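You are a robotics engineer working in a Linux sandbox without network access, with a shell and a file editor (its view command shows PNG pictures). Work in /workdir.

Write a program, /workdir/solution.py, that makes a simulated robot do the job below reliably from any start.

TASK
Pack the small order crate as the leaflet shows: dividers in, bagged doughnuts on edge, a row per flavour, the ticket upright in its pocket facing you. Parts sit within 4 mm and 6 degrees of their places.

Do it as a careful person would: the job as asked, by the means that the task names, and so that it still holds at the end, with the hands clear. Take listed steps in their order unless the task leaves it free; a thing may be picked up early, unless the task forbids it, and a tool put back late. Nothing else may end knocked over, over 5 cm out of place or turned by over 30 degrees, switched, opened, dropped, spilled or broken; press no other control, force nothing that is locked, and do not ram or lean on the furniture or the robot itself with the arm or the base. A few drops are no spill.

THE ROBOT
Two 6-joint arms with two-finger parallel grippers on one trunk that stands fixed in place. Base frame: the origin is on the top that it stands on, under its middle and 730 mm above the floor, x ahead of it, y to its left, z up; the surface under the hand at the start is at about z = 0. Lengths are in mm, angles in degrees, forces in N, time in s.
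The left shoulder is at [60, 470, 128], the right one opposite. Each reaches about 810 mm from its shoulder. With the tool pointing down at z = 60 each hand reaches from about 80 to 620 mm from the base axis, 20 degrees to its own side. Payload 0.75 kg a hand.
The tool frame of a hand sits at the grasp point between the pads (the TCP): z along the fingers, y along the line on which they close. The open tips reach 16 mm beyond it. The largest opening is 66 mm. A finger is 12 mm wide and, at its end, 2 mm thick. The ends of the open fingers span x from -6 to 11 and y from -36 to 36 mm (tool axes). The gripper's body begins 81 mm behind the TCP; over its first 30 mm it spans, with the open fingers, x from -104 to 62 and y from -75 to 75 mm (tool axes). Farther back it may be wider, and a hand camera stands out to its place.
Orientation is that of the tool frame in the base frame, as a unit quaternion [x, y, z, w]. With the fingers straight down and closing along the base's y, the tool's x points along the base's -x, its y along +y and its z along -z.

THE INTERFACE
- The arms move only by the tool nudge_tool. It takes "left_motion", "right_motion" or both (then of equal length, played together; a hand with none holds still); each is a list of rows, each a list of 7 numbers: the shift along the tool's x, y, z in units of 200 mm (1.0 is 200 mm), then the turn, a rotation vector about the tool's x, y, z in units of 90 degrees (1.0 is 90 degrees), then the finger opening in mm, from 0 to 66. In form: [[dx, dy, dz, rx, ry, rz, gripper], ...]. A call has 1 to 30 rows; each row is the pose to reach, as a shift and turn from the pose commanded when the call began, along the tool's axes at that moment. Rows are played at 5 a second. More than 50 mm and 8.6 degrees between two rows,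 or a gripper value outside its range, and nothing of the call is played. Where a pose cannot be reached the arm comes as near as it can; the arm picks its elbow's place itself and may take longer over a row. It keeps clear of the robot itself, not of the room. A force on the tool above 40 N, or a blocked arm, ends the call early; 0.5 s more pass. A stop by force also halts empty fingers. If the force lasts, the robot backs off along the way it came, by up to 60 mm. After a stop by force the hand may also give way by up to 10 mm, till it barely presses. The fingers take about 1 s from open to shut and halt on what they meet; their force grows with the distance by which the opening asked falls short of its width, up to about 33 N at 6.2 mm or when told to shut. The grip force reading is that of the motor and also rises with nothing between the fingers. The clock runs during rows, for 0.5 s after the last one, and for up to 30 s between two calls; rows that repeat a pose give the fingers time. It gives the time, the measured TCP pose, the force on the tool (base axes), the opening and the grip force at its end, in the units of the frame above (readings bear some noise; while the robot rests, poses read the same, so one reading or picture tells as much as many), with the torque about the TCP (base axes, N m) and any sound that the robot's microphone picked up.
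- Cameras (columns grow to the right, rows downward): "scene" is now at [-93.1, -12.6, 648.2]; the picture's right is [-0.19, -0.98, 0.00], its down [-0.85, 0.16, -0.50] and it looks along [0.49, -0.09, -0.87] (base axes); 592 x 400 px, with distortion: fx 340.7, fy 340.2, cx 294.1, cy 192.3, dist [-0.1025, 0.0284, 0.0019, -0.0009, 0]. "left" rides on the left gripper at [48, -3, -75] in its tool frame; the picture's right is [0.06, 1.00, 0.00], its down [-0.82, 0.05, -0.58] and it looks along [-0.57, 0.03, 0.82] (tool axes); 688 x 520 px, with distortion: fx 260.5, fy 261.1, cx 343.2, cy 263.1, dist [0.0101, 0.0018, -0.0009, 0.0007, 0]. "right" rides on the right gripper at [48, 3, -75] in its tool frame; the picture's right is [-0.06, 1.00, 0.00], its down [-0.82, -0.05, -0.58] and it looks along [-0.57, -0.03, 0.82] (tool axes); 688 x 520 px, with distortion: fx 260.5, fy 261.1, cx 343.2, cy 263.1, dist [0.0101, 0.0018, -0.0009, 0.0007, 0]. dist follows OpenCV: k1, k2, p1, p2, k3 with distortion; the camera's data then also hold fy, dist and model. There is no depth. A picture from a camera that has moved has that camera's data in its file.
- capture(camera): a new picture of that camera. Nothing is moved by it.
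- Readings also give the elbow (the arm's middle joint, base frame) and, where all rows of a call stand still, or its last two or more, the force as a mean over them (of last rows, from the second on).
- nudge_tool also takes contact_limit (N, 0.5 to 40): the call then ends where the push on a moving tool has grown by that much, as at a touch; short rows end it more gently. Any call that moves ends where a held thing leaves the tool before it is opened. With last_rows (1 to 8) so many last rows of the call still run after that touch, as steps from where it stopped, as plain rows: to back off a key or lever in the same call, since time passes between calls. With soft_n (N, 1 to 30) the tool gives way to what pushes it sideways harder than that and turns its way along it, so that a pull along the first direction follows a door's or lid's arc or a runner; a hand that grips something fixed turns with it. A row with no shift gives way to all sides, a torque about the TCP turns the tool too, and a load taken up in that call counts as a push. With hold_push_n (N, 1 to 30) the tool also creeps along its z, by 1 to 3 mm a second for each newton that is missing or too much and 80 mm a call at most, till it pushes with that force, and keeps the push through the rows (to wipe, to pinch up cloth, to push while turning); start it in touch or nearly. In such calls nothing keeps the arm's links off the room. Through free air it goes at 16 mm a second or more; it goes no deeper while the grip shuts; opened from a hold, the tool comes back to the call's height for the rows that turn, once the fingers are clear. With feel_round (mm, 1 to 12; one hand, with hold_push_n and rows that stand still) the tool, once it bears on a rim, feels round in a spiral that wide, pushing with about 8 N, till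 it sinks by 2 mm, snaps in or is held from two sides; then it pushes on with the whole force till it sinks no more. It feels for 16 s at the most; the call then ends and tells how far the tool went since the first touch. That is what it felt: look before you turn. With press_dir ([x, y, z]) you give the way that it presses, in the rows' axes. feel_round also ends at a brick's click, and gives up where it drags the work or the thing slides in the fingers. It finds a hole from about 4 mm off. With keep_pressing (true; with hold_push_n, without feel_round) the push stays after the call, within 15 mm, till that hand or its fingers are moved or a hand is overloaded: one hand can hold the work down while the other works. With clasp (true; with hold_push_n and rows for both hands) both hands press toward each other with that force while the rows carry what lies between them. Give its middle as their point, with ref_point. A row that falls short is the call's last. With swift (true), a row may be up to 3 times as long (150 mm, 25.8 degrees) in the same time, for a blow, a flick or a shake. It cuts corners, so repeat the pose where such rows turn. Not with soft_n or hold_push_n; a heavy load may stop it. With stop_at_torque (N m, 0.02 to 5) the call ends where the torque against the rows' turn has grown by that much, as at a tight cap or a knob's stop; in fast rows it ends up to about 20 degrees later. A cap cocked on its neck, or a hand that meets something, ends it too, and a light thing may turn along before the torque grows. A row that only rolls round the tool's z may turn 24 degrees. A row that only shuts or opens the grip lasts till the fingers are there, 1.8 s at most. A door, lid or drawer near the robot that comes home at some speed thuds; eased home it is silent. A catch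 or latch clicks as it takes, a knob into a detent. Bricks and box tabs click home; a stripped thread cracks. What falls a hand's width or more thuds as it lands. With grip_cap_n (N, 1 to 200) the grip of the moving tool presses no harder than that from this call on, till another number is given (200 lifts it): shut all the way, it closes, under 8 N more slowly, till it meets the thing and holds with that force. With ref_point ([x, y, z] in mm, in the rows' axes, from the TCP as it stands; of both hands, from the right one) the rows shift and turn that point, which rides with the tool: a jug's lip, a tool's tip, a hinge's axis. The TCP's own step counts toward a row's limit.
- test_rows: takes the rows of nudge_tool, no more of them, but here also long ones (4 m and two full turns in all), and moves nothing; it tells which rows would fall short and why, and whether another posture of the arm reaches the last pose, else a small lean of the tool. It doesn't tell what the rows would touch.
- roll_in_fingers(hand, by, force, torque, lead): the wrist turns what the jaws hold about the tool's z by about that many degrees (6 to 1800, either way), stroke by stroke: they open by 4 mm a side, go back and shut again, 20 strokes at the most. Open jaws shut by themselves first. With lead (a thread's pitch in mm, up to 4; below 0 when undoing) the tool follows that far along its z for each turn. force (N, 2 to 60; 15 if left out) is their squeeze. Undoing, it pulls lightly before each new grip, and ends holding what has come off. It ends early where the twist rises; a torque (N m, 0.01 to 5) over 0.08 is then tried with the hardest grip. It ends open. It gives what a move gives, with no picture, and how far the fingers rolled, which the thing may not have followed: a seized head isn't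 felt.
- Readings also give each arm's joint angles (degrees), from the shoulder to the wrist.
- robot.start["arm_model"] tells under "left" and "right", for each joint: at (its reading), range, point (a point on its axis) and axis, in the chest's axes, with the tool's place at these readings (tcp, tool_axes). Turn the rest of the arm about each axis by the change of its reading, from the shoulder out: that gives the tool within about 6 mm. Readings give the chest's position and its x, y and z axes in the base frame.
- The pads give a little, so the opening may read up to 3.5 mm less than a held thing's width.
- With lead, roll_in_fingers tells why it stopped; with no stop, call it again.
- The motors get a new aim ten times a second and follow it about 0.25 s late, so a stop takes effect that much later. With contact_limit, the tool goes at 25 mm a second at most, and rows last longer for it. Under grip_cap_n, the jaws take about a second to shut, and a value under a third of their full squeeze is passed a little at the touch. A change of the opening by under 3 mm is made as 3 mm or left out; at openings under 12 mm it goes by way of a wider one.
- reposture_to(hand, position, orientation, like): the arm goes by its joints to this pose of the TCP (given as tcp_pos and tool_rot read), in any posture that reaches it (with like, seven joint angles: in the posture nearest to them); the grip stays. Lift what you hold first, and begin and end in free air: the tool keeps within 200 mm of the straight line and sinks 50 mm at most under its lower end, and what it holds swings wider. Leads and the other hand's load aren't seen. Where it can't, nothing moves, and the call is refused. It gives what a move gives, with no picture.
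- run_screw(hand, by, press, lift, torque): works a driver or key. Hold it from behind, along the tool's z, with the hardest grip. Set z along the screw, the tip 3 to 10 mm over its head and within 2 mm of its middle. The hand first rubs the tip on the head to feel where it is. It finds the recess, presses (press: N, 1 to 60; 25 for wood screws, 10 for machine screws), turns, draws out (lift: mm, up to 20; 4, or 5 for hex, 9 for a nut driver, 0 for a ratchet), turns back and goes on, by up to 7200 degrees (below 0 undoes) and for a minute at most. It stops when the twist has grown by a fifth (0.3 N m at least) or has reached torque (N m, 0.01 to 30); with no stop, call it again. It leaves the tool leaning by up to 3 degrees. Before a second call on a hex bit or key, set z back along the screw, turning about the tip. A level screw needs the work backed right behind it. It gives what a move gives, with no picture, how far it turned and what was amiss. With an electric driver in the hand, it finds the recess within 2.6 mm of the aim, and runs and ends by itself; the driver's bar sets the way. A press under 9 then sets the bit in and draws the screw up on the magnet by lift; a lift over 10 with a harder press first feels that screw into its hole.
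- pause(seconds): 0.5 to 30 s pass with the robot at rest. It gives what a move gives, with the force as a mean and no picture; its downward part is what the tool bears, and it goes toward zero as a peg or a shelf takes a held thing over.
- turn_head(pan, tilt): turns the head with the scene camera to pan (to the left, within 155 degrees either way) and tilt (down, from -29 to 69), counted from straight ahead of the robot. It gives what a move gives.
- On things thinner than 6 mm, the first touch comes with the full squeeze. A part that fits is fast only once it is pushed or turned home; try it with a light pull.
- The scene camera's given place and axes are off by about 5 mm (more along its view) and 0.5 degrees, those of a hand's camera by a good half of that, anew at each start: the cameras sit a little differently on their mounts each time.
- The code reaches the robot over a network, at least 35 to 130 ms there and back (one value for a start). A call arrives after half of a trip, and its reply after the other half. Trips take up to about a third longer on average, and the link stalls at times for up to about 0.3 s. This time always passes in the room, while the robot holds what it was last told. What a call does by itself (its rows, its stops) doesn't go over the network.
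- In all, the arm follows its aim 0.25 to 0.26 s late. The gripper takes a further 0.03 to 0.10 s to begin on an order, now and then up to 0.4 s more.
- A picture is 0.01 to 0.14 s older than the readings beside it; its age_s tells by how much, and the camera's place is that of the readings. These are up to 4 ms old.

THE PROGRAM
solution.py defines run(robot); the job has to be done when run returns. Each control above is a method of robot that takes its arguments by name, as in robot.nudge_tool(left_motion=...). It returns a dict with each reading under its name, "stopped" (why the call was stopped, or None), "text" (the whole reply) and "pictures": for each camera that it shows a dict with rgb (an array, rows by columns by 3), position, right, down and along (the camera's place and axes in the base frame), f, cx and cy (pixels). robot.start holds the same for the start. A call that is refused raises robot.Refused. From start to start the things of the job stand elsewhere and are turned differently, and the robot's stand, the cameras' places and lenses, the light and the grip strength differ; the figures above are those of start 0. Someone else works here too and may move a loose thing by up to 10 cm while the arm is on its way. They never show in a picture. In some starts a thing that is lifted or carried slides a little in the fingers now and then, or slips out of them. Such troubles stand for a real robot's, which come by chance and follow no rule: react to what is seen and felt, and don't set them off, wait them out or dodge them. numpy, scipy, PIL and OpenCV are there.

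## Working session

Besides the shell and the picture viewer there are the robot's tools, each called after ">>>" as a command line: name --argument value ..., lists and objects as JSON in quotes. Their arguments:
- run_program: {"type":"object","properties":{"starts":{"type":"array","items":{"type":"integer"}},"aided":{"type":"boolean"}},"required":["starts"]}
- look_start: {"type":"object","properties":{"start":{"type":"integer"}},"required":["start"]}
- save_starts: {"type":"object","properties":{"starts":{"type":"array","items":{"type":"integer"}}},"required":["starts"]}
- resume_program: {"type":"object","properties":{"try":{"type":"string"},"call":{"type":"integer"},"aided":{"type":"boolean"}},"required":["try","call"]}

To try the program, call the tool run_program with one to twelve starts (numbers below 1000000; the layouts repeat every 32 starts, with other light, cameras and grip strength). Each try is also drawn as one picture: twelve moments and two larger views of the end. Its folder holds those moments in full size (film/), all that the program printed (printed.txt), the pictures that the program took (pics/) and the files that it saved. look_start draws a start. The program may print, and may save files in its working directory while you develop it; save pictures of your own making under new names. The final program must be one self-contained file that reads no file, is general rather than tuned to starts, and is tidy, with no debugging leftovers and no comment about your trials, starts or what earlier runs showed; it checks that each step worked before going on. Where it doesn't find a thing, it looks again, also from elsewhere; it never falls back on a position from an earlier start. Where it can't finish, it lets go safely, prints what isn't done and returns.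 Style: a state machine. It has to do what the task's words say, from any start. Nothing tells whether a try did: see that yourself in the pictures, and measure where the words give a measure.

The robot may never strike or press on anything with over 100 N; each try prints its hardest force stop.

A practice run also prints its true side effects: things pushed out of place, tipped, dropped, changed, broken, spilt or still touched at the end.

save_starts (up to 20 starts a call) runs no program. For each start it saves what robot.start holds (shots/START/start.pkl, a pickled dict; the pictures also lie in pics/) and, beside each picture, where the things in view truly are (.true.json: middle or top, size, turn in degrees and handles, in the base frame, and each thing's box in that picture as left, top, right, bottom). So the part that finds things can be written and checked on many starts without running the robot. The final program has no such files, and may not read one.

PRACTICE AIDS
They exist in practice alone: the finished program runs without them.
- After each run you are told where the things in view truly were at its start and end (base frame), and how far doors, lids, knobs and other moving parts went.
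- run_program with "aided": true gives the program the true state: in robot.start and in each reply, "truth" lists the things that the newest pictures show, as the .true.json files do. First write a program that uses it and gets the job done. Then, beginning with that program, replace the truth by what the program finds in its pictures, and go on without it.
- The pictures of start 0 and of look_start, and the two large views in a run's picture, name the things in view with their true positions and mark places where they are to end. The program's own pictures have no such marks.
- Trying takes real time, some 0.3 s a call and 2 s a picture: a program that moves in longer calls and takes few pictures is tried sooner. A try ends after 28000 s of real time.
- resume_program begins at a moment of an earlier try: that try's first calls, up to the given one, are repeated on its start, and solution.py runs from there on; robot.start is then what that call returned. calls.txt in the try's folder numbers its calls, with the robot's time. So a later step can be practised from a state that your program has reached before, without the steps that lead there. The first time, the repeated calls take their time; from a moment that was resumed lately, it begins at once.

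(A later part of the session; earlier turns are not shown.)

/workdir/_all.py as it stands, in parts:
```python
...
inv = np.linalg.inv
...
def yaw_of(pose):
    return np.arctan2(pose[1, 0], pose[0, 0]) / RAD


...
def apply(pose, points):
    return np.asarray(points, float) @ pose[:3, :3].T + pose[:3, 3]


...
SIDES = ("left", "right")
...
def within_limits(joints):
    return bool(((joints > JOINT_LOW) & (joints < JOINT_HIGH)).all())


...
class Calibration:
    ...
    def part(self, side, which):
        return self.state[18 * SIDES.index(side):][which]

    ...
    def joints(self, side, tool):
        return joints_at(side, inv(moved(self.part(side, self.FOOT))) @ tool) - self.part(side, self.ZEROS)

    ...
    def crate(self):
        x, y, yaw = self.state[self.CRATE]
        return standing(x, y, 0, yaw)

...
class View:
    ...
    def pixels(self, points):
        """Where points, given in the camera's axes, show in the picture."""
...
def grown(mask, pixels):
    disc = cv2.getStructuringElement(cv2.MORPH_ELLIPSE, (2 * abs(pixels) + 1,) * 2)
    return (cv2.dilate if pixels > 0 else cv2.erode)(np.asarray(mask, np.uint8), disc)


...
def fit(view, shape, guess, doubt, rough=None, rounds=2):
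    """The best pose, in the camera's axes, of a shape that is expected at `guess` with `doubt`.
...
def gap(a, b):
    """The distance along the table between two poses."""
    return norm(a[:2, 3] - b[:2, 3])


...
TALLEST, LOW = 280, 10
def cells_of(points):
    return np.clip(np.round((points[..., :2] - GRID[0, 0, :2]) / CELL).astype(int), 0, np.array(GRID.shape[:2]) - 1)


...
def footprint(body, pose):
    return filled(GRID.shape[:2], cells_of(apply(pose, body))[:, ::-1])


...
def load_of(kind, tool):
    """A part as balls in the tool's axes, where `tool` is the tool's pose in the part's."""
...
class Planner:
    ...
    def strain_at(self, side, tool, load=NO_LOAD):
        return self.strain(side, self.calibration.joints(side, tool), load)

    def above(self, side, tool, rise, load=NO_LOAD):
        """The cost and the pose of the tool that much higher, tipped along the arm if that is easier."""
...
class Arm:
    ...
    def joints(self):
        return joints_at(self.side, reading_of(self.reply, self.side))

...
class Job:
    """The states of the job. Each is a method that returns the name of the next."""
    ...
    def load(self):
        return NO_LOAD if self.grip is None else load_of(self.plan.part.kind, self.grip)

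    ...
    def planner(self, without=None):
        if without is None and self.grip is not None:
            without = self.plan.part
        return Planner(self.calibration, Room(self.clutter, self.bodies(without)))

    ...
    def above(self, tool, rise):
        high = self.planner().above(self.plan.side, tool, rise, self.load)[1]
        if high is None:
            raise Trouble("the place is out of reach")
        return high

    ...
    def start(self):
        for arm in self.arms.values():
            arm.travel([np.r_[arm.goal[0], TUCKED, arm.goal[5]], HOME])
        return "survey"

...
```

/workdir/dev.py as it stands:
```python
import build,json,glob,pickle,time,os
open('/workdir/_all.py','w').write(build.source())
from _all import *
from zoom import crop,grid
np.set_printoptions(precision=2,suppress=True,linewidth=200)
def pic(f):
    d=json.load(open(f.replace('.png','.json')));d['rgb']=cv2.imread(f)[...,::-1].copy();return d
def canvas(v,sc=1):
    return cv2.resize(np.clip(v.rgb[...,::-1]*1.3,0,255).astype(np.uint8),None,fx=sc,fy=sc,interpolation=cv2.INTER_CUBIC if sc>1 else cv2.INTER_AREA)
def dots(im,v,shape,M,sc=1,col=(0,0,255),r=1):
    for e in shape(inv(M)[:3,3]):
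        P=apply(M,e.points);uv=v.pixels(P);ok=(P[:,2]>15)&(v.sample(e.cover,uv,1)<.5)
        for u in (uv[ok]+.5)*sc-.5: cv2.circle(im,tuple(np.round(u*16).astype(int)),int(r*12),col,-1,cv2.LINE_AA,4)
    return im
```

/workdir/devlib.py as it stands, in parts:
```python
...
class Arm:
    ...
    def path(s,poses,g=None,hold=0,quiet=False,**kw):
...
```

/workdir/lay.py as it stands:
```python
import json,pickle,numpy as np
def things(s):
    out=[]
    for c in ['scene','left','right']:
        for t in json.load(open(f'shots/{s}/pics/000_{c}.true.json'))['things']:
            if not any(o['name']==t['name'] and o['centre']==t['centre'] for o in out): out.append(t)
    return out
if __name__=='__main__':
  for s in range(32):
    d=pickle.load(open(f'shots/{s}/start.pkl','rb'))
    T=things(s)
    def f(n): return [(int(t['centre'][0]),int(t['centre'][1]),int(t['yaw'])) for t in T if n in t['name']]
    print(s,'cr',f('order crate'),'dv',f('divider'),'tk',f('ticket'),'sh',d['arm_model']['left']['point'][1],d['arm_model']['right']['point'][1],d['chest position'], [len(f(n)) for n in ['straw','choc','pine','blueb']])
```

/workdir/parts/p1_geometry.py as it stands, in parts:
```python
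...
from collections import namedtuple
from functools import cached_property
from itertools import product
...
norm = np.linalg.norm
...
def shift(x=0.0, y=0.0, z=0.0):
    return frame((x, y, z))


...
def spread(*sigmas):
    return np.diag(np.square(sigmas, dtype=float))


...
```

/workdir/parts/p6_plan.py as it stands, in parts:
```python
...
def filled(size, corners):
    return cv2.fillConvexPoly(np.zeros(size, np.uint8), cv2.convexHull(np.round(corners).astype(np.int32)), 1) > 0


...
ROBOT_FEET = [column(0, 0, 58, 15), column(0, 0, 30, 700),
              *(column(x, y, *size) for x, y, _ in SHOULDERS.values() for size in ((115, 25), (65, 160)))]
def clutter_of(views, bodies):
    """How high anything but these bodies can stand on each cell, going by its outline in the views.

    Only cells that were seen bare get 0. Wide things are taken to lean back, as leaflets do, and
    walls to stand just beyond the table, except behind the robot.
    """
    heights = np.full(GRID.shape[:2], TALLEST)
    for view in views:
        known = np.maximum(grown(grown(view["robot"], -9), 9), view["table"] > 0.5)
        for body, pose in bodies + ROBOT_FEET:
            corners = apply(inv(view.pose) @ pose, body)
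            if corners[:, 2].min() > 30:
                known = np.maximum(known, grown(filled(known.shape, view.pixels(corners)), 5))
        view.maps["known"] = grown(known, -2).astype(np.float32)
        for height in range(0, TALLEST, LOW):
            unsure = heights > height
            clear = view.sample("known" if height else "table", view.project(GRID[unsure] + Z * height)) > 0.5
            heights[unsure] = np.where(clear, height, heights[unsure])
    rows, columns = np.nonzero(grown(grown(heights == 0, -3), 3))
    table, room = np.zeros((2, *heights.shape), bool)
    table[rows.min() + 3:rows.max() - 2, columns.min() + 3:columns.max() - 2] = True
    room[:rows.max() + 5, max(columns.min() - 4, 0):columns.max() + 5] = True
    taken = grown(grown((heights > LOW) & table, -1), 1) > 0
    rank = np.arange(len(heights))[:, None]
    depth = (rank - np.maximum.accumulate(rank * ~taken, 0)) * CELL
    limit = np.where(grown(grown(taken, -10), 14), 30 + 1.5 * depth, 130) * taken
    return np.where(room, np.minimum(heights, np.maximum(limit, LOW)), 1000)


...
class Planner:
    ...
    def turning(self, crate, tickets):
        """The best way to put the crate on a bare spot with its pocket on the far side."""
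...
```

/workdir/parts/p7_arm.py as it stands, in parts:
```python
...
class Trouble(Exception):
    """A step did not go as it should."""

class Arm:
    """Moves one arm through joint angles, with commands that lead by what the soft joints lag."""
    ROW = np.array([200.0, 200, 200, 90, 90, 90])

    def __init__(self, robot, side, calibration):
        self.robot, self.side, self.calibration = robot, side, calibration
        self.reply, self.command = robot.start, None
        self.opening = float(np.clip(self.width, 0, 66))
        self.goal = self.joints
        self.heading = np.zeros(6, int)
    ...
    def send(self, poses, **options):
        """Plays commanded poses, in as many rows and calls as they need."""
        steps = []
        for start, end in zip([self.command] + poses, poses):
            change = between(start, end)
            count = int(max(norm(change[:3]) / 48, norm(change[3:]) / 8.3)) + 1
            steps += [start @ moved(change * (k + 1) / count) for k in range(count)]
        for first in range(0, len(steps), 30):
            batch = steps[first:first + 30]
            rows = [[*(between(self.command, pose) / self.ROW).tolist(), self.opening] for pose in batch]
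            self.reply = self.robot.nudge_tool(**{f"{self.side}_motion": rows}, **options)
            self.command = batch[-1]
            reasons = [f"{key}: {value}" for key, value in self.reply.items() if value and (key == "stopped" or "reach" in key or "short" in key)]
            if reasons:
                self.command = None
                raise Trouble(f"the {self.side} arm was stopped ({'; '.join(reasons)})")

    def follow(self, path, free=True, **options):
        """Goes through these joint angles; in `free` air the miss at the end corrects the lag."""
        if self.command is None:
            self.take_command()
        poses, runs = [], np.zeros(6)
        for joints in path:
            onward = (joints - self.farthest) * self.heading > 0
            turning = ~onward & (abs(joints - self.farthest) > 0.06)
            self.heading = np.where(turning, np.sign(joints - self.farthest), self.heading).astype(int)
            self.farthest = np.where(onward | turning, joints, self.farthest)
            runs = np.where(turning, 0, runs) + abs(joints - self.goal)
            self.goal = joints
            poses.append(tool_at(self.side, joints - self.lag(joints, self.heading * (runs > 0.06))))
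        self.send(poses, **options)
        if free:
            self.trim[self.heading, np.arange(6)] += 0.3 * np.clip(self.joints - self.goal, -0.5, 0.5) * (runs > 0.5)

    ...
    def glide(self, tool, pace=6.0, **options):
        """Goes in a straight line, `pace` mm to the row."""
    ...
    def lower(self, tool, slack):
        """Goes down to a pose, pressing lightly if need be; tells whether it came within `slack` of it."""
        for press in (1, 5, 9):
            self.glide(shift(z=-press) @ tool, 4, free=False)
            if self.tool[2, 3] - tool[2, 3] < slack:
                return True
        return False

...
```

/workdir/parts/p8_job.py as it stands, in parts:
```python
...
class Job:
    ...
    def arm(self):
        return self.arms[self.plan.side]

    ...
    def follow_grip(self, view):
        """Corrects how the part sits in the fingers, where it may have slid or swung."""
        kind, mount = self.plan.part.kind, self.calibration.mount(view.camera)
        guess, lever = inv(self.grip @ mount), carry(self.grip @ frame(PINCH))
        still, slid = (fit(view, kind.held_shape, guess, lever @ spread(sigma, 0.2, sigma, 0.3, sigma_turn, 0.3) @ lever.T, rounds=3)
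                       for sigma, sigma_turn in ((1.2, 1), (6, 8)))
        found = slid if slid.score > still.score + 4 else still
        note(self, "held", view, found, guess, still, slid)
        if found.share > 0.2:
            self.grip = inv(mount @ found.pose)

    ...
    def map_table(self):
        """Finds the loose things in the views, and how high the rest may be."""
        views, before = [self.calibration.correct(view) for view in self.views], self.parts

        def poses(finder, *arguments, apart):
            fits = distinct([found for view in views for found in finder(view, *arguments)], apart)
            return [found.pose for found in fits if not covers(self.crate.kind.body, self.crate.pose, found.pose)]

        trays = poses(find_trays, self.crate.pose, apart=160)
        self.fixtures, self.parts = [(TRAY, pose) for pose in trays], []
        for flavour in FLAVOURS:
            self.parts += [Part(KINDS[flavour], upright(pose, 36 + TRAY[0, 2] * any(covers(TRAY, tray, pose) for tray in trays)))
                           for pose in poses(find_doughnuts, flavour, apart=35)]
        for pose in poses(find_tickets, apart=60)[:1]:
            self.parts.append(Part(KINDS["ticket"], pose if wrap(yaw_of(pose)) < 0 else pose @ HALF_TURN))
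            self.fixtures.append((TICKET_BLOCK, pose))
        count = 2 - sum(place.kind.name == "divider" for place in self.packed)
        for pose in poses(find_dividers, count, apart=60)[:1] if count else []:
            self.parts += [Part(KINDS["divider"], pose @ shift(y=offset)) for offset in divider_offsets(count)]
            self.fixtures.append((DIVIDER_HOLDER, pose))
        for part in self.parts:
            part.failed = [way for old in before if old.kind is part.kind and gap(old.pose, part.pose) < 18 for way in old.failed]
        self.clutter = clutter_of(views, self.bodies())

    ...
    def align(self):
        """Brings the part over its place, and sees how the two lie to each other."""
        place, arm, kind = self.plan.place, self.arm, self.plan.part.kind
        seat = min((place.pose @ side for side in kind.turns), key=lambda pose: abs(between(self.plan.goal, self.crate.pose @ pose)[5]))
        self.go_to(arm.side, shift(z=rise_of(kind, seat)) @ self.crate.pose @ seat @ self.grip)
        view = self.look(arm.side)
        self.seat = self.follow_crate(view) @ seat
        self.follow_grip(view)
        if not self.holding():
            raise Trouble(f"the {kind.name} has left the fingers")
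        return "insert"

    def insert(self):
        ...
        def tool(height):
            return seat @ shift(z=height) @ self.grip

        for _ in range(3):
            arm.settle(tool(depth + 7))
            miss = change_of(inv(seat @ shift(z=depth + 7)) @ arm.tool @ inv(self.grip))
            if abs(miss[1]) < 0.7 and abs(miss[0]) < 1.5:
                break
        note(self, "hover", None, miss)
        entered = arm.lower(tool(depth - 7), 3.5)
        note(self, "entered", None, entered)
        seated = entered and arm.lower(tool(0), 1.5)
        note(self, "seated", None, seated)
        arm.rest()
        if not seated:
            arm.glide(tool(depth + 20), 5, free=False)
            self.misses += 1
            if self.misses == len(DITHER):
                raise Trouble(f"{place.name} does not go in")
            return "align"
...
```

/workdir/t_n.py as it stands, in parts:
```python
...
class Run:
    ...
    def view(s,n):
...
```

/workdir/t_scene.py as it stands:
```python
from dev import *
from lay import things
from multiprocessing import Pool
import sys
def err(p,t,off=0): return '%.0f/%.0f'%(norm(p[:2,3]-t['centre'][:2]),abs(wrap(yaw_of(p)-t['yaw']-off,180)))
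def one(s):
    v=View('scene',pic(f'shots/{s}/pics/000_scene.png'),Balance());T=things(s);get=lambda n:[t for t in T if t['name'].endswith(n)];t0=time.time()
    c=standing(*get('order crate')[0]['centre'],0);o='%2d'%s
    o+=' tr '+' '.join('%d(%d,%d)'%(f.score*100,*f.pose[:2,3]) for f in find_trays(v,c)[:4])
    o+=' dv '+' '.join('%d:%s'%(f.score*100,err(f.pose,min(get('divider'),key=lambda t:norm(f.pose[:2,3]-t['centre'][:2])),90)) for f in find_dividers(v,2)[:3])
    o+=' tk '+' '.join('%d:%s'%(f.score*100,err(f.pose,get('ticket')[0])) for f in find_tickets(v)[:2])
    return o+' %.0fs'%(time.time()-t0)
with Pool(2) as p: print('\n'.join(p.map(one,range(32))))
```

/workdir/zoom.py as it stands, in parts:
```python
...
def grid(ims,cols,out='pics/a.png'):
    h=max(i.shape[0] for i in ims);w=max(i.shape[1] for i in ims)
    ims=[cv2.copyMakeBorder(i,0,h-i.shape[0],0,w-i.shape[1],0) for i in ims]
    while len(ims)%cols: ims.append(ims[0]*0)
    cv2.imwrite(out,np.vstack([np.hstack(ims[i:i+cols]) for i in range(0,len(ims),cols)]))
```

```bash
cd /workdir && cat t_plan.py; head -20 runs/012_start0/notes.txt; sed -n 14,16p runs/012_start3/notes.txt; grep -n -B6 "TROUBLE" runs/012_start2/notes.txt | cut -c1-200
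```

```text
from dev import *
from lay import things
import sys
from multiprocessing import Pool
def desc(p):
    if p.side is None: return 'NONE'
    T=p.hold.tool;lean=np.degrees(np.arctan2(T[2,0],-T[2,2]))*-1
    return '%s%d%s%s'%(p.side[0],round(lean),'' if p.hold.square else 't','' if p.place else '>')+('(%.0f)'%p.cost if p.cost>2.5 else '')
def world(s):
    v=View('scene',pic(f'shots/{s}/pics/000_scene.png'),Balance());c=find_crate(v);T=things(s)
    B=[(KINDS['crate'].body,c)]+[(TRAY,f.pose) for f in find_trays(v,c)]+[(DIVIDER,f.pose) for f in find_dividers(v,2)[:2]]+[(TICKET,f.pose) for f in find_tickets(v)[:1]]
    B+=[(TICKET_BLOCK,p) for b,p in B if b is TICKET]+[(DIVIDER_HOLDER,p@shift(y=20)) for b,p in B if b is DIVIDER][:1]
    B+=[(DOUGHNUT,f.pose) for fl in FLAVOURS for f in find_doughnuts(v,fl)]
    C=clutter_of([v],B);C[:,260:]=np.minimum(C[:,260:],np.where(GRID[:,260:,0]<200,10,np.where(GRID[:,260:,0]<400,30,130)))
    return C,[(b,p) for b,p in B if b is TRAY or b is TICKET_BLOCK or b is DIVIDER_HOLDER],T
def one(s):
    C,B,T=W[s];P=[];t0=time.time()
    for t in T:
        n=t['name'];k=[k for k in KINDS if k+' doughnut' in n or n.endswith(k)]
        if k and k[0]=='crate': crate=standing(*t['centre'][:2],0,t['yaw'])@shift(y=-3.5)
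        elif k: P.append(Part(KINDS[k[0]],standing(*t['centre'],t['yaw']+90*(k[0]=='divider'))))
    o='%2d'%s
    if abs(yaw_of(crate)+90)>20: crate=standing(260,np.mean([p[1,3] for b,p in B if b is TRAY]) if sum(b is TRAY for b,p in B)==2 else -50,0,-90);o+='*'
    cal=Calibration({});done=[]
    for step in STEPS:
        step=list(step);o+=' |'
        for _ in range(7):
            if not step: break
            pl=Planner(cal,Room(C,B+[(p.kind.body,p.pose) for p in P]+[(box(125,100,0,80),crate)]))
            plan=pl.next_move([p for p in P if p.kind is step[0].kind],step,crate);o+=' '+desc(plan)
            if plan.side is None: break
            if plan.cost>5: o+='@%d,%d'%(*plan.part.pose[:2,3],)
            if plan.place: P.remove(plan.part);step=[q for q in step if q is not plan.place]
            else: plan.part.pose=plan.goal
    return o+' %.0fs'%(time.time()-t0)
if not os.path.exists('world.pkl'):
    with Pool(2) as p: W=p.map(world,range(32))
    pickle.dump([(C,[({8:0}.get(0,[k for k in('TRAY','TICKET_BLOCK','DIVIDER_HOLDER') if np.array_equal(globals()[k],b)][0]),p) for b,p in B],T) for C,B,T in W],open('world.pkl','wb'))
W=[(C,[(globals()[k],p) for k,p in B],T) for C,B,T in pickle.load(open('world.pkl','rb'))]
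if __name__=='__main__':
    with Pool(2) as p: print('\n'.join(p.map(one,list(map(int,sys.argv[1:])) or range(32))))
[10] crate scene 0.49 [-0.7 -0.3  5.6 -0.  -0.3  0. ]
[12] fingers 0.90
[12] crate right 0.67 [-6.4  3.2  1.9  1.6  0.9 -1.1]
[14] fingers 0.85
[14] crate right 0.58 [-0.7  0.2 -0.1  0.1  0.1 -0.1]
[16] fingers 0.94
[16] crate right 0.62 [ 0.7  1.   0.1  0.2 -0.2  0.1]
[19] fingers 0.83
[19] crate left 0.71 [ -9.5 -10.5   4.2  -1.8   1.3  -1. ]
[21] fingers 0.88
[21] crate left 0.72 [ 0.3 -0.2 -0.2  0.  -0.1 -0. ]
[23] fingers 0.84
[23] crate left 0.71 [ 1.2 -0.8  0.7 -0.2 -0.2  0.2]
[23] pocket 5.285302
[23] TROUBLE choose: no arm can make the next move
[30] crate scene 0.48 [ 0.  -0.1  0.5  0.  -0.   0. ]
[30] TROUBLE choose: no arm can make the next move
[74] crate scene 0.46 [ 0.1 -0.2  0.1 -0.   0.  -0. ]
[74] TROUBLE choose: no arm can make the next move
[120] crate scene 0.47 [ 0.2 -0.5 -0.   0.   0.  -0.1]
[24] pocket -4.9518075
[24] TROUBLE choose: no arm can make the next move
[32] crate scene 0.56 [ 0.9 -0.9  0.4  0.   0.1  0.1]
132-[299] entered True [ 0.3 -1.4 68.1 -0.2  0.1 -0.2] w 40.8
133-[301] seated True [ 1.3 -0.1  1.   0.2 -0.5 -0.2] w 40.8
134-[306] crate left 0.74 [ 0.9 -0.3  0.1 -0.  -0.   0.1]
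135-[306] check 0.49 [ 1.  -1.1  0.1 -0.   0.  -0.5] true-err [ 1.1  0.4 -0.6  0. ] tilt 0
136-[306] plan ticket [209.  371.8] left lean 35 True cost 11.6 the ticket true-err [-32.3 -88.5   0.   43.8] tilt 0
137-[309] part 0.05 like 0.00 [ 0.   1.   0.   0.   0.  -0.4] true-err [-32.9 -87.8   0.   43.5] tilt 0
138:[309] TROUBLE approach: the ticket is not where it was
```

```bash
cd /workdir && export OMP_NUM_THREADS=1 OPENBLAS_NUM_THREADS=1; cat > t_rep.py <<'E'
from t_n import *
import _all
_all.note=lambda *a:None
class Replay:
    Refused=type('Refused',(Exception,),{})
    def __init__(s,run):
        s.R=Run(run);st=int(s.R.dir.split('start')[1]);s.calls=[l for l in s.R.L if l[0]=='call'];s.k=0
        s.start=dict(pickle.load(open(f'shots/{st}/start.pkl','rb'))) if st<32 else dict(s.R.L[0][4])
        if st>=32: s.start['pictures']={c:pic(f'{s.R.dir}/pics/000_{c}.png') for c in('scene','left','right')}
    def __getattr__(s,name):
        def call(**kw):
            if name=='capture':
                while s.calls[s.k][2]!='capture': s.k+=1
                l=s.calls[s.k];s.k+=1;c,f=s.R.files[l[1]];assert c==kw['camera'],(c,kw);return {'pictures':{c:pic(f)}}
            l=s.calls[s.k]
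            if l[2]=='capture': return [x for x in s.calls[:s.k] if x[2]!='capture'][-1][4]
            s.k+=1;return l[4]
        return call
def mapped(run):
    f=f'/tmp/job_{run}.pkl';r=Replay(run);job=Job(r);st='start'
    while st!='choose': st=getattr(job,st)()
    return job
def top(job,extra=(),sc=3):
    H=job.planner().room.heights;im=cv2.applyColorMap(np.clip(np.sqrt(H/280)*255,0,255).astype(np.uint8),cv2.COLORMAP_VIRIDIS);im[H==0]=255
    im=cv2.resize(im,None,fx=sc,fy=sc,interpolation=0)
    for b,p in list(extra): cv2.polylines(im,[cv2.convexHull((cells_of(apply(p,b))[:,::-1]*sc).astype(np.int32))],True,(0,0,255),1)
    return im[::-1,::-1][25*sc:190*sc,30*sc:310*sc]
E
python - <<'E'
from t_rep import *
ims=[]
for run in ('012_start0','012_start3'):
    job=mapped(run);pl=job.planner(job.crate);K=job.crate.kind
    print([(p.kind.name[:4],*p.pose[:2,3].round().tolist()) for p in job.parts])
    for side in SIDES:
        for h in K.holds:
            t=job.crate.pose@h.tool;j=job.calibration.joints(side,t);print(side,j,pl.strain_at(side,t),pl.above(side,t,133,load_of(K,h.tool))[0])
    print(load_of(K,K.holds[0].tool))
    ims.append(top(job))
grid(ims,1)
E
```

```text
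[('stra', 349.0, -288.0), ('stra', 189.0, -6.0), ('stra', 173.0, 274.0), ('choc', 464.0, 126.0), ('choc', 384.0, 143.0), ('choc', 315.0, -585.0), ('pine', 164.0, -145.0), ('pine', 117.0, -339.0), ('pine', 450.0, 344.0), ('blue', 330.0, 137.0), ('blue', 407.0, -371.0), ('tick', 225.0, 382.0), ('divi', 314.0, -453.0), ('divi', 307.0, -492.0)]
left [-64.69  68.92  11.21  -2.34  98.78 -63.25] inf inf
left [-65.37  68.87  11.21  -2.34  98.83 116.06] inf inf
right [ 37.67  16.07 102.01   1.86  61.11  39.76] 0.6328165079413706 0.0
right [  38.57   14.8   103.95    1.86   60.44 -139.34] 0.9978565233399084 0.0
[[ 97.15  27.85  21.5   36.5 ]
 [ 97.15  95.    21.5   36.5 ]
 [ 97.15 162.15  21.5   36.5 ]
 [ 35.72  27.85  21.5   36.5 ]
 [ 35.72  95.    21.5   36.5 ]
 [ 35.72 162.15  21.5   36.5 ]
 [-25.72  27.85  21.5   36.5 ]
 [-25.72  95.    21.5   36.5 ]
 [-25.72 162.15  21.5   36.5 ]
 [-87.15  27.85  21.5   36.5 ]
 [-87.15  95.    21.5   36.5 ]
 [-87.15 162.15  21.5   36.5 ]]
[('stra', 202.0, 238.0), ('stra', 465.0, -364.0), ('stra', 119.0, 118.0), ('choc', 147.0, -347.0), ('choc', 276.0, 116.0), ('choc', 504.0, 129.0), ('pine', 336.0, -462.0), ('pine', 428.0, -230.0), ('pine', 136.0, 13.0), ('blue', 337.0, 38.0), ('blue', 396.0, -464.0), ('tick', 336.0, 231.0), ('divi', 265.0, -592.0), ('divi', 245.0, -627.0)]
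left [-75.99  50.52  42.89   1.97  84.76 106.49] 0.0 0.25
left [-75.03  51.65  40.74   1.97  85.77 -72.55] 0.0 0.29959174481534434
right [  67.31   18.97   97.27    2.2    66.   -108.55] 0.0 0.0
right [66.05 19.57 96.33  2.19 66.35 70.2 ] 0.0 0.0
[[ 97.15  27.85  21.5   36.5 ]
 [ 97.15  95.    21.5   36.5 ]
 [ 97.15 162.15  21.5   36.5 ]
 [ 35.72  27.85  21.5   36.5 ]
 [ 35.72  95.    21.5   36.5 ]
 [ 35.72 162.15  21.5   36.5 ]
 [-25.72  27.85  21.5   36.5 ]
 [-25.72  95.    21.5   36.5 ]
 [-25.72 162.15  21.5   36.5 ]
 [-87.15  27.85  21.5   36.5 ]
 [-87.15  95.    21.5   36.5 ]
 [-87.15 162.15  21.5   36.5 ]]
```

View /workdir/pics/a.png

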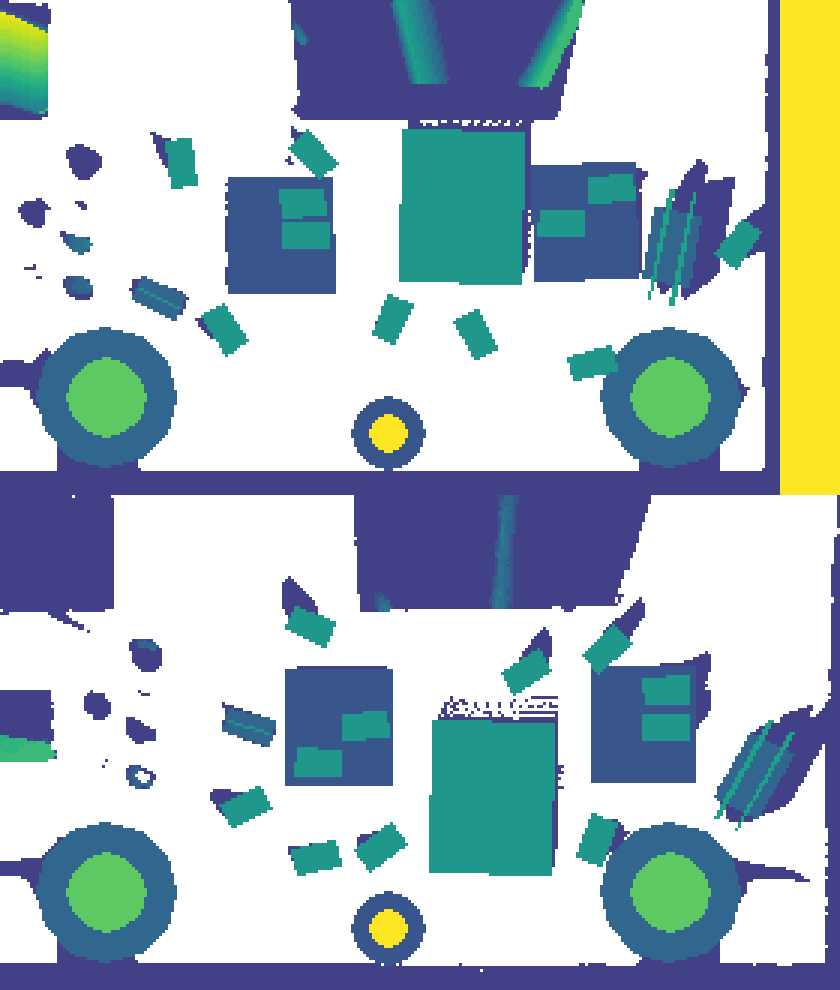

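```bash
cd /workdir && export OMP_NUM_THREADS=1 OPENBLAS_NUM_THREADS=1; python - <<'E'
from t_rep import *
job=mapped('012_start0');self=job.planner(job.crate);crate=job.crate
bare = (self.room.heights == 0) | grown(footprint(crate.kind.body, crate.pose), 1) & (self.room.heights <= LOW)
print(bare.dtype,(~bare).max(),(~bare).min())
E
```

```text
uint8 255 254
```

```bash
cd /workdir && export OMP_NUM_THREADS=1 OPENBLAS_NUM_THREADS=1; python - <<'E'
p='parts/p6_plan.py';s=open(p).read()
s=s.replace('''        bare = (self.room.heights == 0) | grown(footprint(crate.kind.body, crate.pose), 1) & (self.room.heights <= LOW)
''','''        bare = self.room.heights <= LOW * grown(footprint(crate.kind.body, crate.pose), 2)
''')
s=s.replace('''        known = np.maximum(grown(grown(view["robot"], -9), 9), view["table"] > 0.5)
        for body, pose in bodies + ROBOT_FEET:
            corners = apply(inv(view.pose) @ pose, body)
            if corners[:, 2].min() > 30:
                known = np.maximum(known, grown(filled(known.shape, view.pixels(corners)), 5))
''','''        known = view["table"] > 0.5
        if view.camera == "scene":
            known |= grown(grown(view["robot"], -9), 9) > 0
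            for corners in (apply(inv(view.pose) @ pose, body) for body, pose in bodies + ROBOT_FEET):
                if corners[:, 2].min() > 30:
                    known |= grown(filled(known.shape, view.pixels(corners)), 5) > 0
''')
s=s.replace('''    return np.where(room, np.minimum(heights, np.maximum(limit, LOW)), 1000)''','''    heights = np.minimum(heights, np.maximum(limit, LOW)) * grown(grown(heights > 0, -1), 1)
    return np.where(room, heights, 1000)''')
open(p,'w').write(s)
E
python - <<'E'
from t_rep import *
ims=[]
for run in ('012_start0','012_start3'):
    job=mapped(run);t0=time.time();p=job.planner(job.crate).turning(job.crate,[p for p in job.parts if p.kind.name=='ticket']);print(p.cost,p.side,p.goal[:2,3],yaw_of(p.goal),time.time()-t0)
    ims.append(top(job,[(job.crate.kind.body,p.goal)]))
grid(ims,1)
E
```

```text
2.530436640137556 right [360. -70.] -90.0 0.1400606632232666
3.6283446712018135 right [ 210. -170.] -90.0 0.14976286888122559
```

View /workdir/pics/a.png

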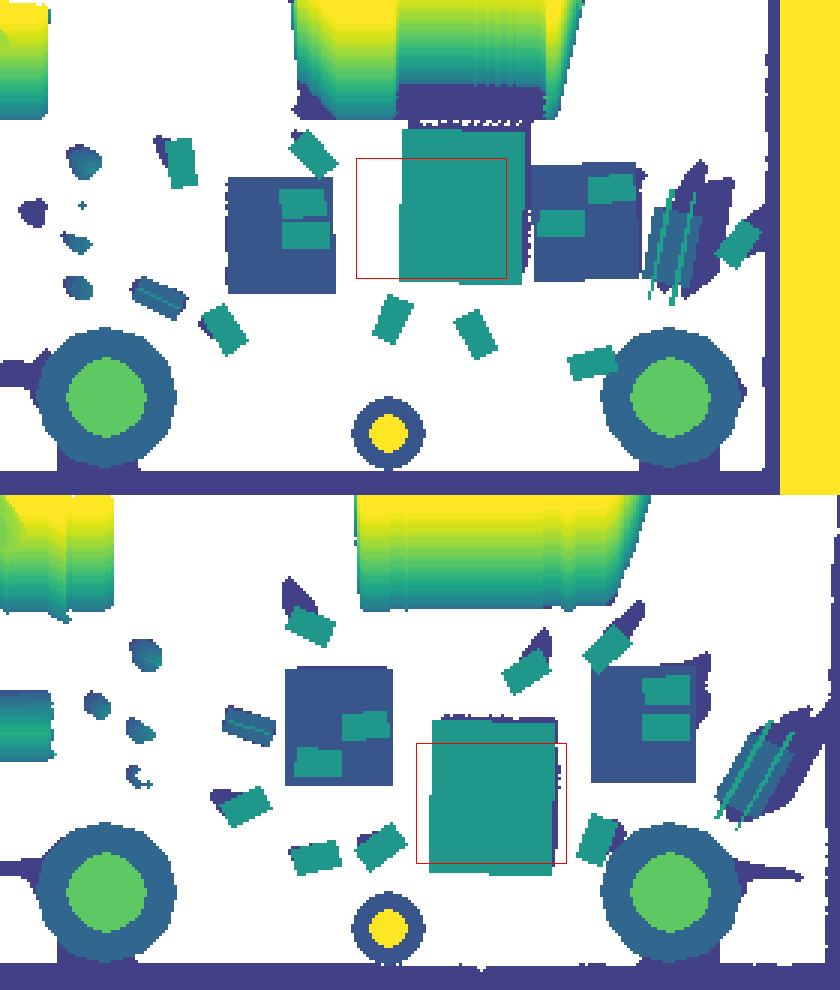

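```bash
cd /workdir && export OMP_NUM_THREADS=1 OPENBLAS_NUM_THREADS=1; python - <<'E'
p='parts/p6_plan.py';s=open(p).read()
s=s.replace('''    heights = np.minimum(heights, np.maximum(limit, LOW)) * grown(grown(heights > 0, -1), 1)
    return np.where(room, heights, 1000)''','''    bridged = cv2.morphologyEx(np.minimum(heights, np.maximum(limit, LOW)).astype(np.float32), cv2.MORPH_CLOSE, np.ones((1, 55)))
    return np.where(room, bridged * grown(grown(heights > 0, -1), 1), 1000)''')
open(p,'w').write(s)
p='parts/p7_arm.py';s=open(p).read()
s=s.replace('''class Arm:
''','''class Stopped(Trouble):
    """A move ended early."""


class Arm:
''')
s=s.replace('raise Trouble(f"the {self.side} arm was stopped','raise Stopped(f"the {self.side} arm was stopped')
s=s.replace('''        poses, runs = [], np.zeros(6)
''','''        if not within_limits(path[-1]):
            raise Trouble(f"the {self.side} arm cannot reach there")
        poses, runs = [], np.zeros(6)
''')
s=s.replace('''            self.glide(shift(z=-press) @ tool, 4, free=False)
            if self.tool[2, 3] - tool[2, 3] < slack:
                return True
''','''            with suppress(Stopped):
                self.glide(shift(z=-press) @ tool, 4, free=False, contact_limit=12)
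            if self.tool[2, 3] - tool[2, 3] < slack:
                return True
''')
open(p,'w').write(s)
p='parts/p1_geometry.py';s=open(p).read()
s=s.replace("from functools","from contextlib import suppress\nfrom functools")
open(p,'w').write(s)
p='parts/p8_job.py';s=open(p).read()
s=s.replace('''        still, slid = (fit(view, kind.held_shape, guess, lever @ spread(sigma, 0.2, sigma, 0.3, sigma_turn, 0.3) @ lever.T, rounds=3)
                       for sigma, sigma_turn in ((1.2, 1), (6, 8)))
        found = slid if slid.score > still.score + 4 else still
''','''        still, slid = (fit(view, kind.held_shape, guess, lever @ spread(along, 0.2, down, 0.3, swing, 0.3) @ lever.T, rounds=3)
                       for along, down, swing in ((0.7, 0.7, 0.4), (4, 6, 7)))
        moved_by = norm(apply(inv(guess) @ slid.pose, kind.body) - kind.body, axis=1).mean()
        found = slid if slid.score > still.score + 5 and moved_by > 1.5 + kind.width / 14 else still
''')
s=s.replace('''        for pose in poses(find_tickets, apart=60)[:1]:
''','''        for pose in [pose for pose in poses(find_tickets, apart=60) if all(gap(pose, part.pose) > 42 for part in self.parts)][:1]:
''')
s=s.replace('''@ self.crate.pose @ seat @ self.grip)
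        view''','''@ self.crate.pose @ shift(y=16 * (kind.name == "ticket")) @ seat @ self.grip)
        view''')
s=s.replace('seated = entered and arm.lower(tool(0), 1.5)','seated = entered and (arm.lower(tool(0), 1.5) or arm.tool[2, 3] - tool(0)[2, 3] < 4)')
open(p,'w').write(s)
E
python t_scene.py 2>&1 | tail -40 | cut -c1-200; python build.py x_dev.py
```

```text
 0 tr 81(336,182) 57(358,-327) dv 48:21/1 tk 49:11/1 3s
 1 tr 62(298,-271) 46(278,223) dv 44:17/1 tk 41:6/1 3s
 2 tr 63(331,-323) 58(329,174) dv 51:16/0 tk 51:1/4 3s
 3 tr 64(341,81) 59(343,-416) dv 60:10/0 tk 49:14/2 3s
 4 tr 78(338,74) 73(374,-381) dv 42:10/1 tk 45:8/1 3s
 5 tr 70(329,177) dv 48:23/1 tk 48:7/2 3s
 6 tr 66(363,-322) 62(330,174) dv 46:15/1 tk 46:0/3 3s
 7 tr 74(336,174) 60(366,-326) dv 47:18/1 tk 47:9/1 3s
 8 tr 72(328,179) 64(331,-316) dv 42:17/1 tk 55:4/2 4s
 9 tr 76(328,137) 53(333,-355) dv 40:2/0 tk 59:13/3 3s
10 tr 57(275,-266) 49(274,223) dv 43:18/0 tk 44:7/1 3s
11 tr 66(333,180) 49(396,-301) dv 43:10/0 tk 51:11/2 3s
12 tr 72(284,-271) 56(277,221) dv 49:17/1 tk 41:5/2 3s
13 tr 82(337,188) 63(339,-310) dv 42:11/0 tk 57:21/3 2s
14 tr 84(343,228) 79(375,-265) dv 37:17/1 tk 54:17/3 3s
15 tr 78(233,-319) 70(334,172) dv 50:9/0 tk 44:7/0 3s
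16 tr 68(339,227) 54(336,-267) dv 50:17/0 tk 45:14/3 3s
17 tr 71(275,181) 61(277,-271) dv 39:21/0 tk 62:1/0 3s
18 tr 65(339,36) 65(339,-426) dv 41:15/0 tk 49:3/2 3s
19 tr 78(342,178) 57(341,-318) dv 48:21/0 tk 42:10/3 3s
20 tr 70(311,165) 40(318,-304) dv 45:17/0 tk 51:9/2 3s
21 tr 76(339,-263) 67(289,232) dv 22:53/1 tk 51:17/4 37:823/42 3s
22 tr 82(304,-319) 76(335,170) dv 51:6/0 tk 48:13/1 2s
23 tr 66(334,-25) 46(376,-524) dv 30:15/1 tk 56:5/3 3s
24 tr 81(332,229) 80(331,-272) dv 56:15/0 tk 54:10/2 3s
25 tr 80(331,183) 67(359,-321) dv 36:15/0 tk 45:12/1 3s
26 tr 69(340,183) 43(349,-327) dv 44:10/0 tk 46:11/0 3s
27 tr 71(289,192) 64(310,-303) dv 43:8/0 tk 54:25/1 3s
28 tr 75(333,-30) 45(366,-536) dv 43:8/0 tk 58:7/5 3s
29 tr 76(264,171) 69(394,-334) dv 45:14/1 tk 55:3/1 3s
30 tr 73(276,124) 43(260,-368) dv 47:15/0 tk 44:3/0 3s
31 tr 65(338,-328) 58(333,167) dv 56:13/0 tk 42:9/3 3s
```

>>> run_program --starts '[0,3,1]' --aided true

```text
start 0: the program ran to its end; ended at 885 s after 316 calls; force stops 0; side effects: none; picture: runs/013_start0/film.png
truly, at the start (base frame, mm): small order crate middle [377.0, -121.0, 37.0], turned -1.0 degrees; sealed strawberry doughnut middle [173.0, 273.0, 36.0], turned 36.0 degrees; sealed strawberry doughnut middle [187.0, -7.0, 36.0], turned -21.0 degrees; sealed strawberry doughnut middle [345.0, -287.0, 40.0], turned -89.0 degrees; sealed chocolate doughnut middle [464.0, 123.0, 36.0], turned -135.0 degrees; sealed chocolate doughnut middle [385.0, 135.0, 40.0], turned -90.0 degrees; sealed chocolate doughnut middle [310.0, -578.0, 36.0], turned 148.0 degrees; sealed pineapple doughnut middle [451.0, 339.0, 36.0], turned -1.0 degrees; sealed pineapple doughnut middle [166.0, -147.0, 36.0], turned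 -153.0 degrees; sealed pineapple doughnut middle [119.0, -338.0, 36.0], turned -62.0 degrees; crate divider middle [315.0, -459.0, 46.0], turned -100.0 degrees; crate divider middle [307.0, -498.0, 46.0], turned -100.0 degrees; order ticket middle [229.0, 370.0, 39.0], turned -112.0 degrees; piston middle [448.0, 500.0, 62.0], turned -90.0 degrees; return spring middle [378.0, 500.0, 15.0], turned -90.0 degrees; sealed blueberry doughnut middle [403.0, -370.0, 40.0], turned -89.0 degrees
truly, at the end (base frame, mm): small order crate middle [377.0, -121.0, 37.0], turned -1.0 degrees; sealed strawberry doughnut middle [173.0, 273.0, 36.0], turned 36.0 degrees; sealed strawberry doughnut middle [187.0, -7.0, 36.0], turned -21.0 degrees; sealed strawberry doughnut middle [345.0, -287.0, 40.0], turned -89.0 degrees; sealed chocolate doughnut middle [464.0, 123.0, 36.0], turned -135.0 degrees; sealed chocolate doughnut middle [385.0, 135.0, 40.0], turned -90.0 degrees; sealed chocolate doughnut middle [310.0, -578.0, 36.0], turned 148.0 degrees; sealed pineapple doughnut middle [451.0, 339.0, 36.0], turned -1.0 degrees; sealed pineapple doughnut middle [166.0, -147.0, 36.0], turned -153.0 degrees; sealed pineapple doughnut middle [119.0, -338.0, 36.0], turned -62.0 degrees; crate divider middle [315.0, -459.0, 46.0], turned -100.0 degrees; crate divider middle [307.0, -498.0, 46.0], turned -100.0 degrees; order ticket middle [229.0, 370.0, 39.0], turned -112.0 degrees; ribbed steel tray middle [346.0, -329.0, 8.0], turned -89.0 degrees; sealed blueberry doughnut middle [403.0, -370.0, 40.0], turned -89.0 degrees; leaflet middle [617.0, -70.0, 133.0], turned -90.0 degrees
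[28] TROUBLE grasp: the crate is not where it was
[42] TROUBLE grasp: the crate is not where it was
[94] TROUBLE grasp: the crate is not where it was
[146] TROUBLE grasp: the crate is not where it was
[198] TROUBLE grasp: the crate is not where it was
[250] TROUBLE grasp: the crate is not where it was
[302] TROUBLE grasp: the crate is not where it was
[316] TROUBLE grasp: the crate is not where it was
t):
  File "solution.py", line 1598, in run
    try: _run(spy)
         ~~~~^^^^^
  File "solution.py", line 1544, in run
    note(job, "TROUBLE", None, f"{state}: {trouble}")
    ~~~~^^^^^^^^^^^^^^^^^^^^^^^^^^^^^^^^^^^^^^^^^^^^^
  File "solution.py", line 1593, in note
    if job.total > 7: raise SystemError("dev limit")
                      ^^^^^^^^^^^^^^^^^^^^^^^^^^^^^^
SystemError: dev limit

cpu 434

start 3: the program ran to its end; ended at 1423 s after 623 calls; force stops 0; side effects: none; picture: runs/013_start3/film.png
truly, at the start (base frame, mm): small order crate middle [212.0, -173.0, 37.0], turned 178.0 degrees; sealed strawberry doughnut middle [117.0, 122.0, 36.0], turned 103.0 degrees; sealed strawberry doughnut middle [196.0, 241.0, 36.0], turned -63.0 degrees; sealed strawberry doughnut middle [462.0, -361.0, 36.0], turned -45.0 degrees; sealed chocolate doughnut middle [271.0, 119.0, 40.0], turned -90.0 degrees; sealed chocolate doughnut middle [504.0, 133.0, 36.0], turned -103.0 degrees; sealed chocolate doughnut middle [141.0, -345.0, 36.0], turned -17.0 degrees; sealed pineapple doughnut middle [129.0, 15.0, 36.0], turned -54.0 degrees; sealed pineapple doughnut middle [419.0, -232.0, 36.0], turned 125.0 degrees; sealed pineapple doughnut middle [328.0, -459.0, 40.0], turned -90.0 degrees; crate divider middle [264.0, -593.0, 46.0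], turned -120.0 degrees; crate divider middle [245.0, -628.0, 46.0], turned -120.0 degrees; order ticket middle [328.0, 226.0, 39.0], turned -109.0 degrees; pump barrel middle [448.0, 480.0, 38.0], turned -90.0 degrees; piston middle [448.0, 400.0, 62.0], turned -90.0 degrees; sealed blueberry doughnut middle [385.0, -459.0, 40.0], turned -90.0 degrees
truly, at the end (base frame, mm): small order crate middle [243.0, -148.0, 37.0], turned -90.0 degrees; sealed strawberry doughnut middle [241.0, -65.0, 40.0], turned 90.0 degrees; sealed strawberry doughnut middle [185.0, -65.0, 40.0], turned -90.0 degrees; sealed strawberry doughnut middle [296.0, -65.0, 40.0], turned 90.0 degrees; sealed chocolate doughnut middle [183.0, -148.0, 40.0], turned -90.0 degrees; sealed chocolate doughnut middle [241.0, -146.0, 40.0], turned -89.0 degrees; sealed chocolate doughnut middle [296.0, -149.0, 40.0], turned -90.0 degrees; sealed pineapple doughnut middle [240.0, -231.0, 40.0], turned 90.0 degrees; sealed pineapple doughnut middle [295.0, -232.0, 40.0], turned -90.0 degrees; sealed pineapple doughnut middle [183.0, -231.0, 40.0], turned 91.0 degrees; crate divider middle [240.0, -107.0, 42.0], turned 90.0 degrees; crate divider middle [240.0, -189.0, 42.0], turned 90.0 degrees; order ticket middle [339.0, -148.0, 79.0], turned -90.0 degrees; piston middle [448.0, 400.0, 62.0], turned -90.0 degrees; sealed blueberry doughnut middle [385.0, -459.0, 40.0], turned -90.0 degrees; return spring middle [378.0, 400.0, 15.0], turned -90.0 degrees
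[179] TROUBLE grasp: the fingers landed on the chocolate
[201] TROUBLE grasp: the fingers landed on the chocolate
[261] TROUBLE grasp: the fingers landed on the chocolate
[321] TROUBLE grasp: the fingers landed on the chocolate
[382] TROUBLE grasp: the fingers landed on the chocolate
[582] TROUBLE grasp: the ticket is not where it was
cpu 331

start 1: the program ran to its end; ended at 1559 s after 612 calls; force stops 0; side effects: none; picture: runs/013_start1/film.png
truly, at the start (base frame, mm): small order crate middle [221.0, 17.0, 37.0], turned -179.0 degrees; sealed strawberry doughnut middle [62.0, 320.0, 36.0], turned -88.0 degrees; sealed strawberry doughnut middle [454.0, 363.0, 36.0], turned -175.0 degrees; sealed strawberry doughnut middle [298.0, -228.0, 40.0], turned -94.0 degrees; sealed chocolate doughnut middle [51.0, 187.0, 36.0], turned 42.0 degrees; sealed chocolate doughnut middle [422.0, 293.0, 36.0], turned -16.0 degrees; sealed chocolate doughnut middle [98.0, -141.0, 36.0], turned 147.0 degrees; sealed pineapple doughnut middle [278.0, 269.0, 40.0], turned -90.0 degrees; sealed pineapple doughnut middle [53.0, -293.0, 36.0], turned 79.0 degrees; sealed pineapple doughnut middle [418.0, -214.0, 36.0], turned 100.0 degrees; crate divider middle [313.0, -418.0, 46.0], turned -85.0 degrees; crate divider middle [316.0, -458.0, 46.0], turned -85.0 degrees; order ticket middle [255.0, 420.0, 39.0], turned -104.0 degrees; sealed blueberry doughnut middle [278.0, 185.0, 40.0], turned -90.0 degrees; divider holder middle [315.0, -438.0, 13.0], turned -85.0 degrees; sealed blueberry doughnut middle [349.0, -316.0, 40.0], turned -94.0 degrees
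truly, at the end (base frame, mm): sealed pineapple doughnut middle [159.0, -11.0, 36.0], turned 1.0 degrees; crate divider middle [313.0, -418.0, 46.0], turned -85.0 degrees; crate divider middle [316.0, -458.0, 46.0], turned -85.0 degrees; order ticket middle [255.0, 420.0, 39.0], turned -104.0 degrees; sealed blueberry doughnut middle [278.0, 185.0, 40.0], turned -90.0 degrees; ribbed steel tray middle [278.0, 227.0, 8.0], turned -90.0 degrees; ribbed steel tray middle [295.0, -270.0, 8.0], turned -94.0 degrees; divider holder middle [315.0, -438.0, 13.0], turned -85.0 degrees; sealed blueberry doughnut middle [349.0, -316.0, 40.0], turned -94.0 degrees; leaflet middle [568.0, -15.0, 133.0], turned -91.0 degrees
[55] TROUBLE choose: no arm can make the next move
[64] TROUBLE choose: no arm can make the next move
[110] TROUBLE choose: no arm can make the next move
[157] TROUBLE choose: no arm can make the next move
[204] TROUBLE choose: no arm can make the next move
[251] TROUBLE choose: no arm can make the next move
[298] TROUBLE choose: no arm can make the next move
[612] TROUBLE grasp: the left arm was stopped (stopped: stopped in row 7 (left hand): the held thing left the tool
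t):
  File "solution.py", line 1598, in run
    try: _run(spy)
         ~~~~^^^^^
  File "solution.py", line 1544, in run
    note(job, "TROUBLE", None, f"{state}: {trouble}")
    ~~~~^^^^^^^^^^^^^^^^^^^^^^^^^^^^^^^^^^^^^^^^^^^^^
  File "solution.py", line 1593, in note
    if job.total > 7: raise SystemError("dev limit")
                      ^^^^^^^^^^^^^^^^^^^^^^^^^^^^^^
SystemError: dev limit

cpu 452
```

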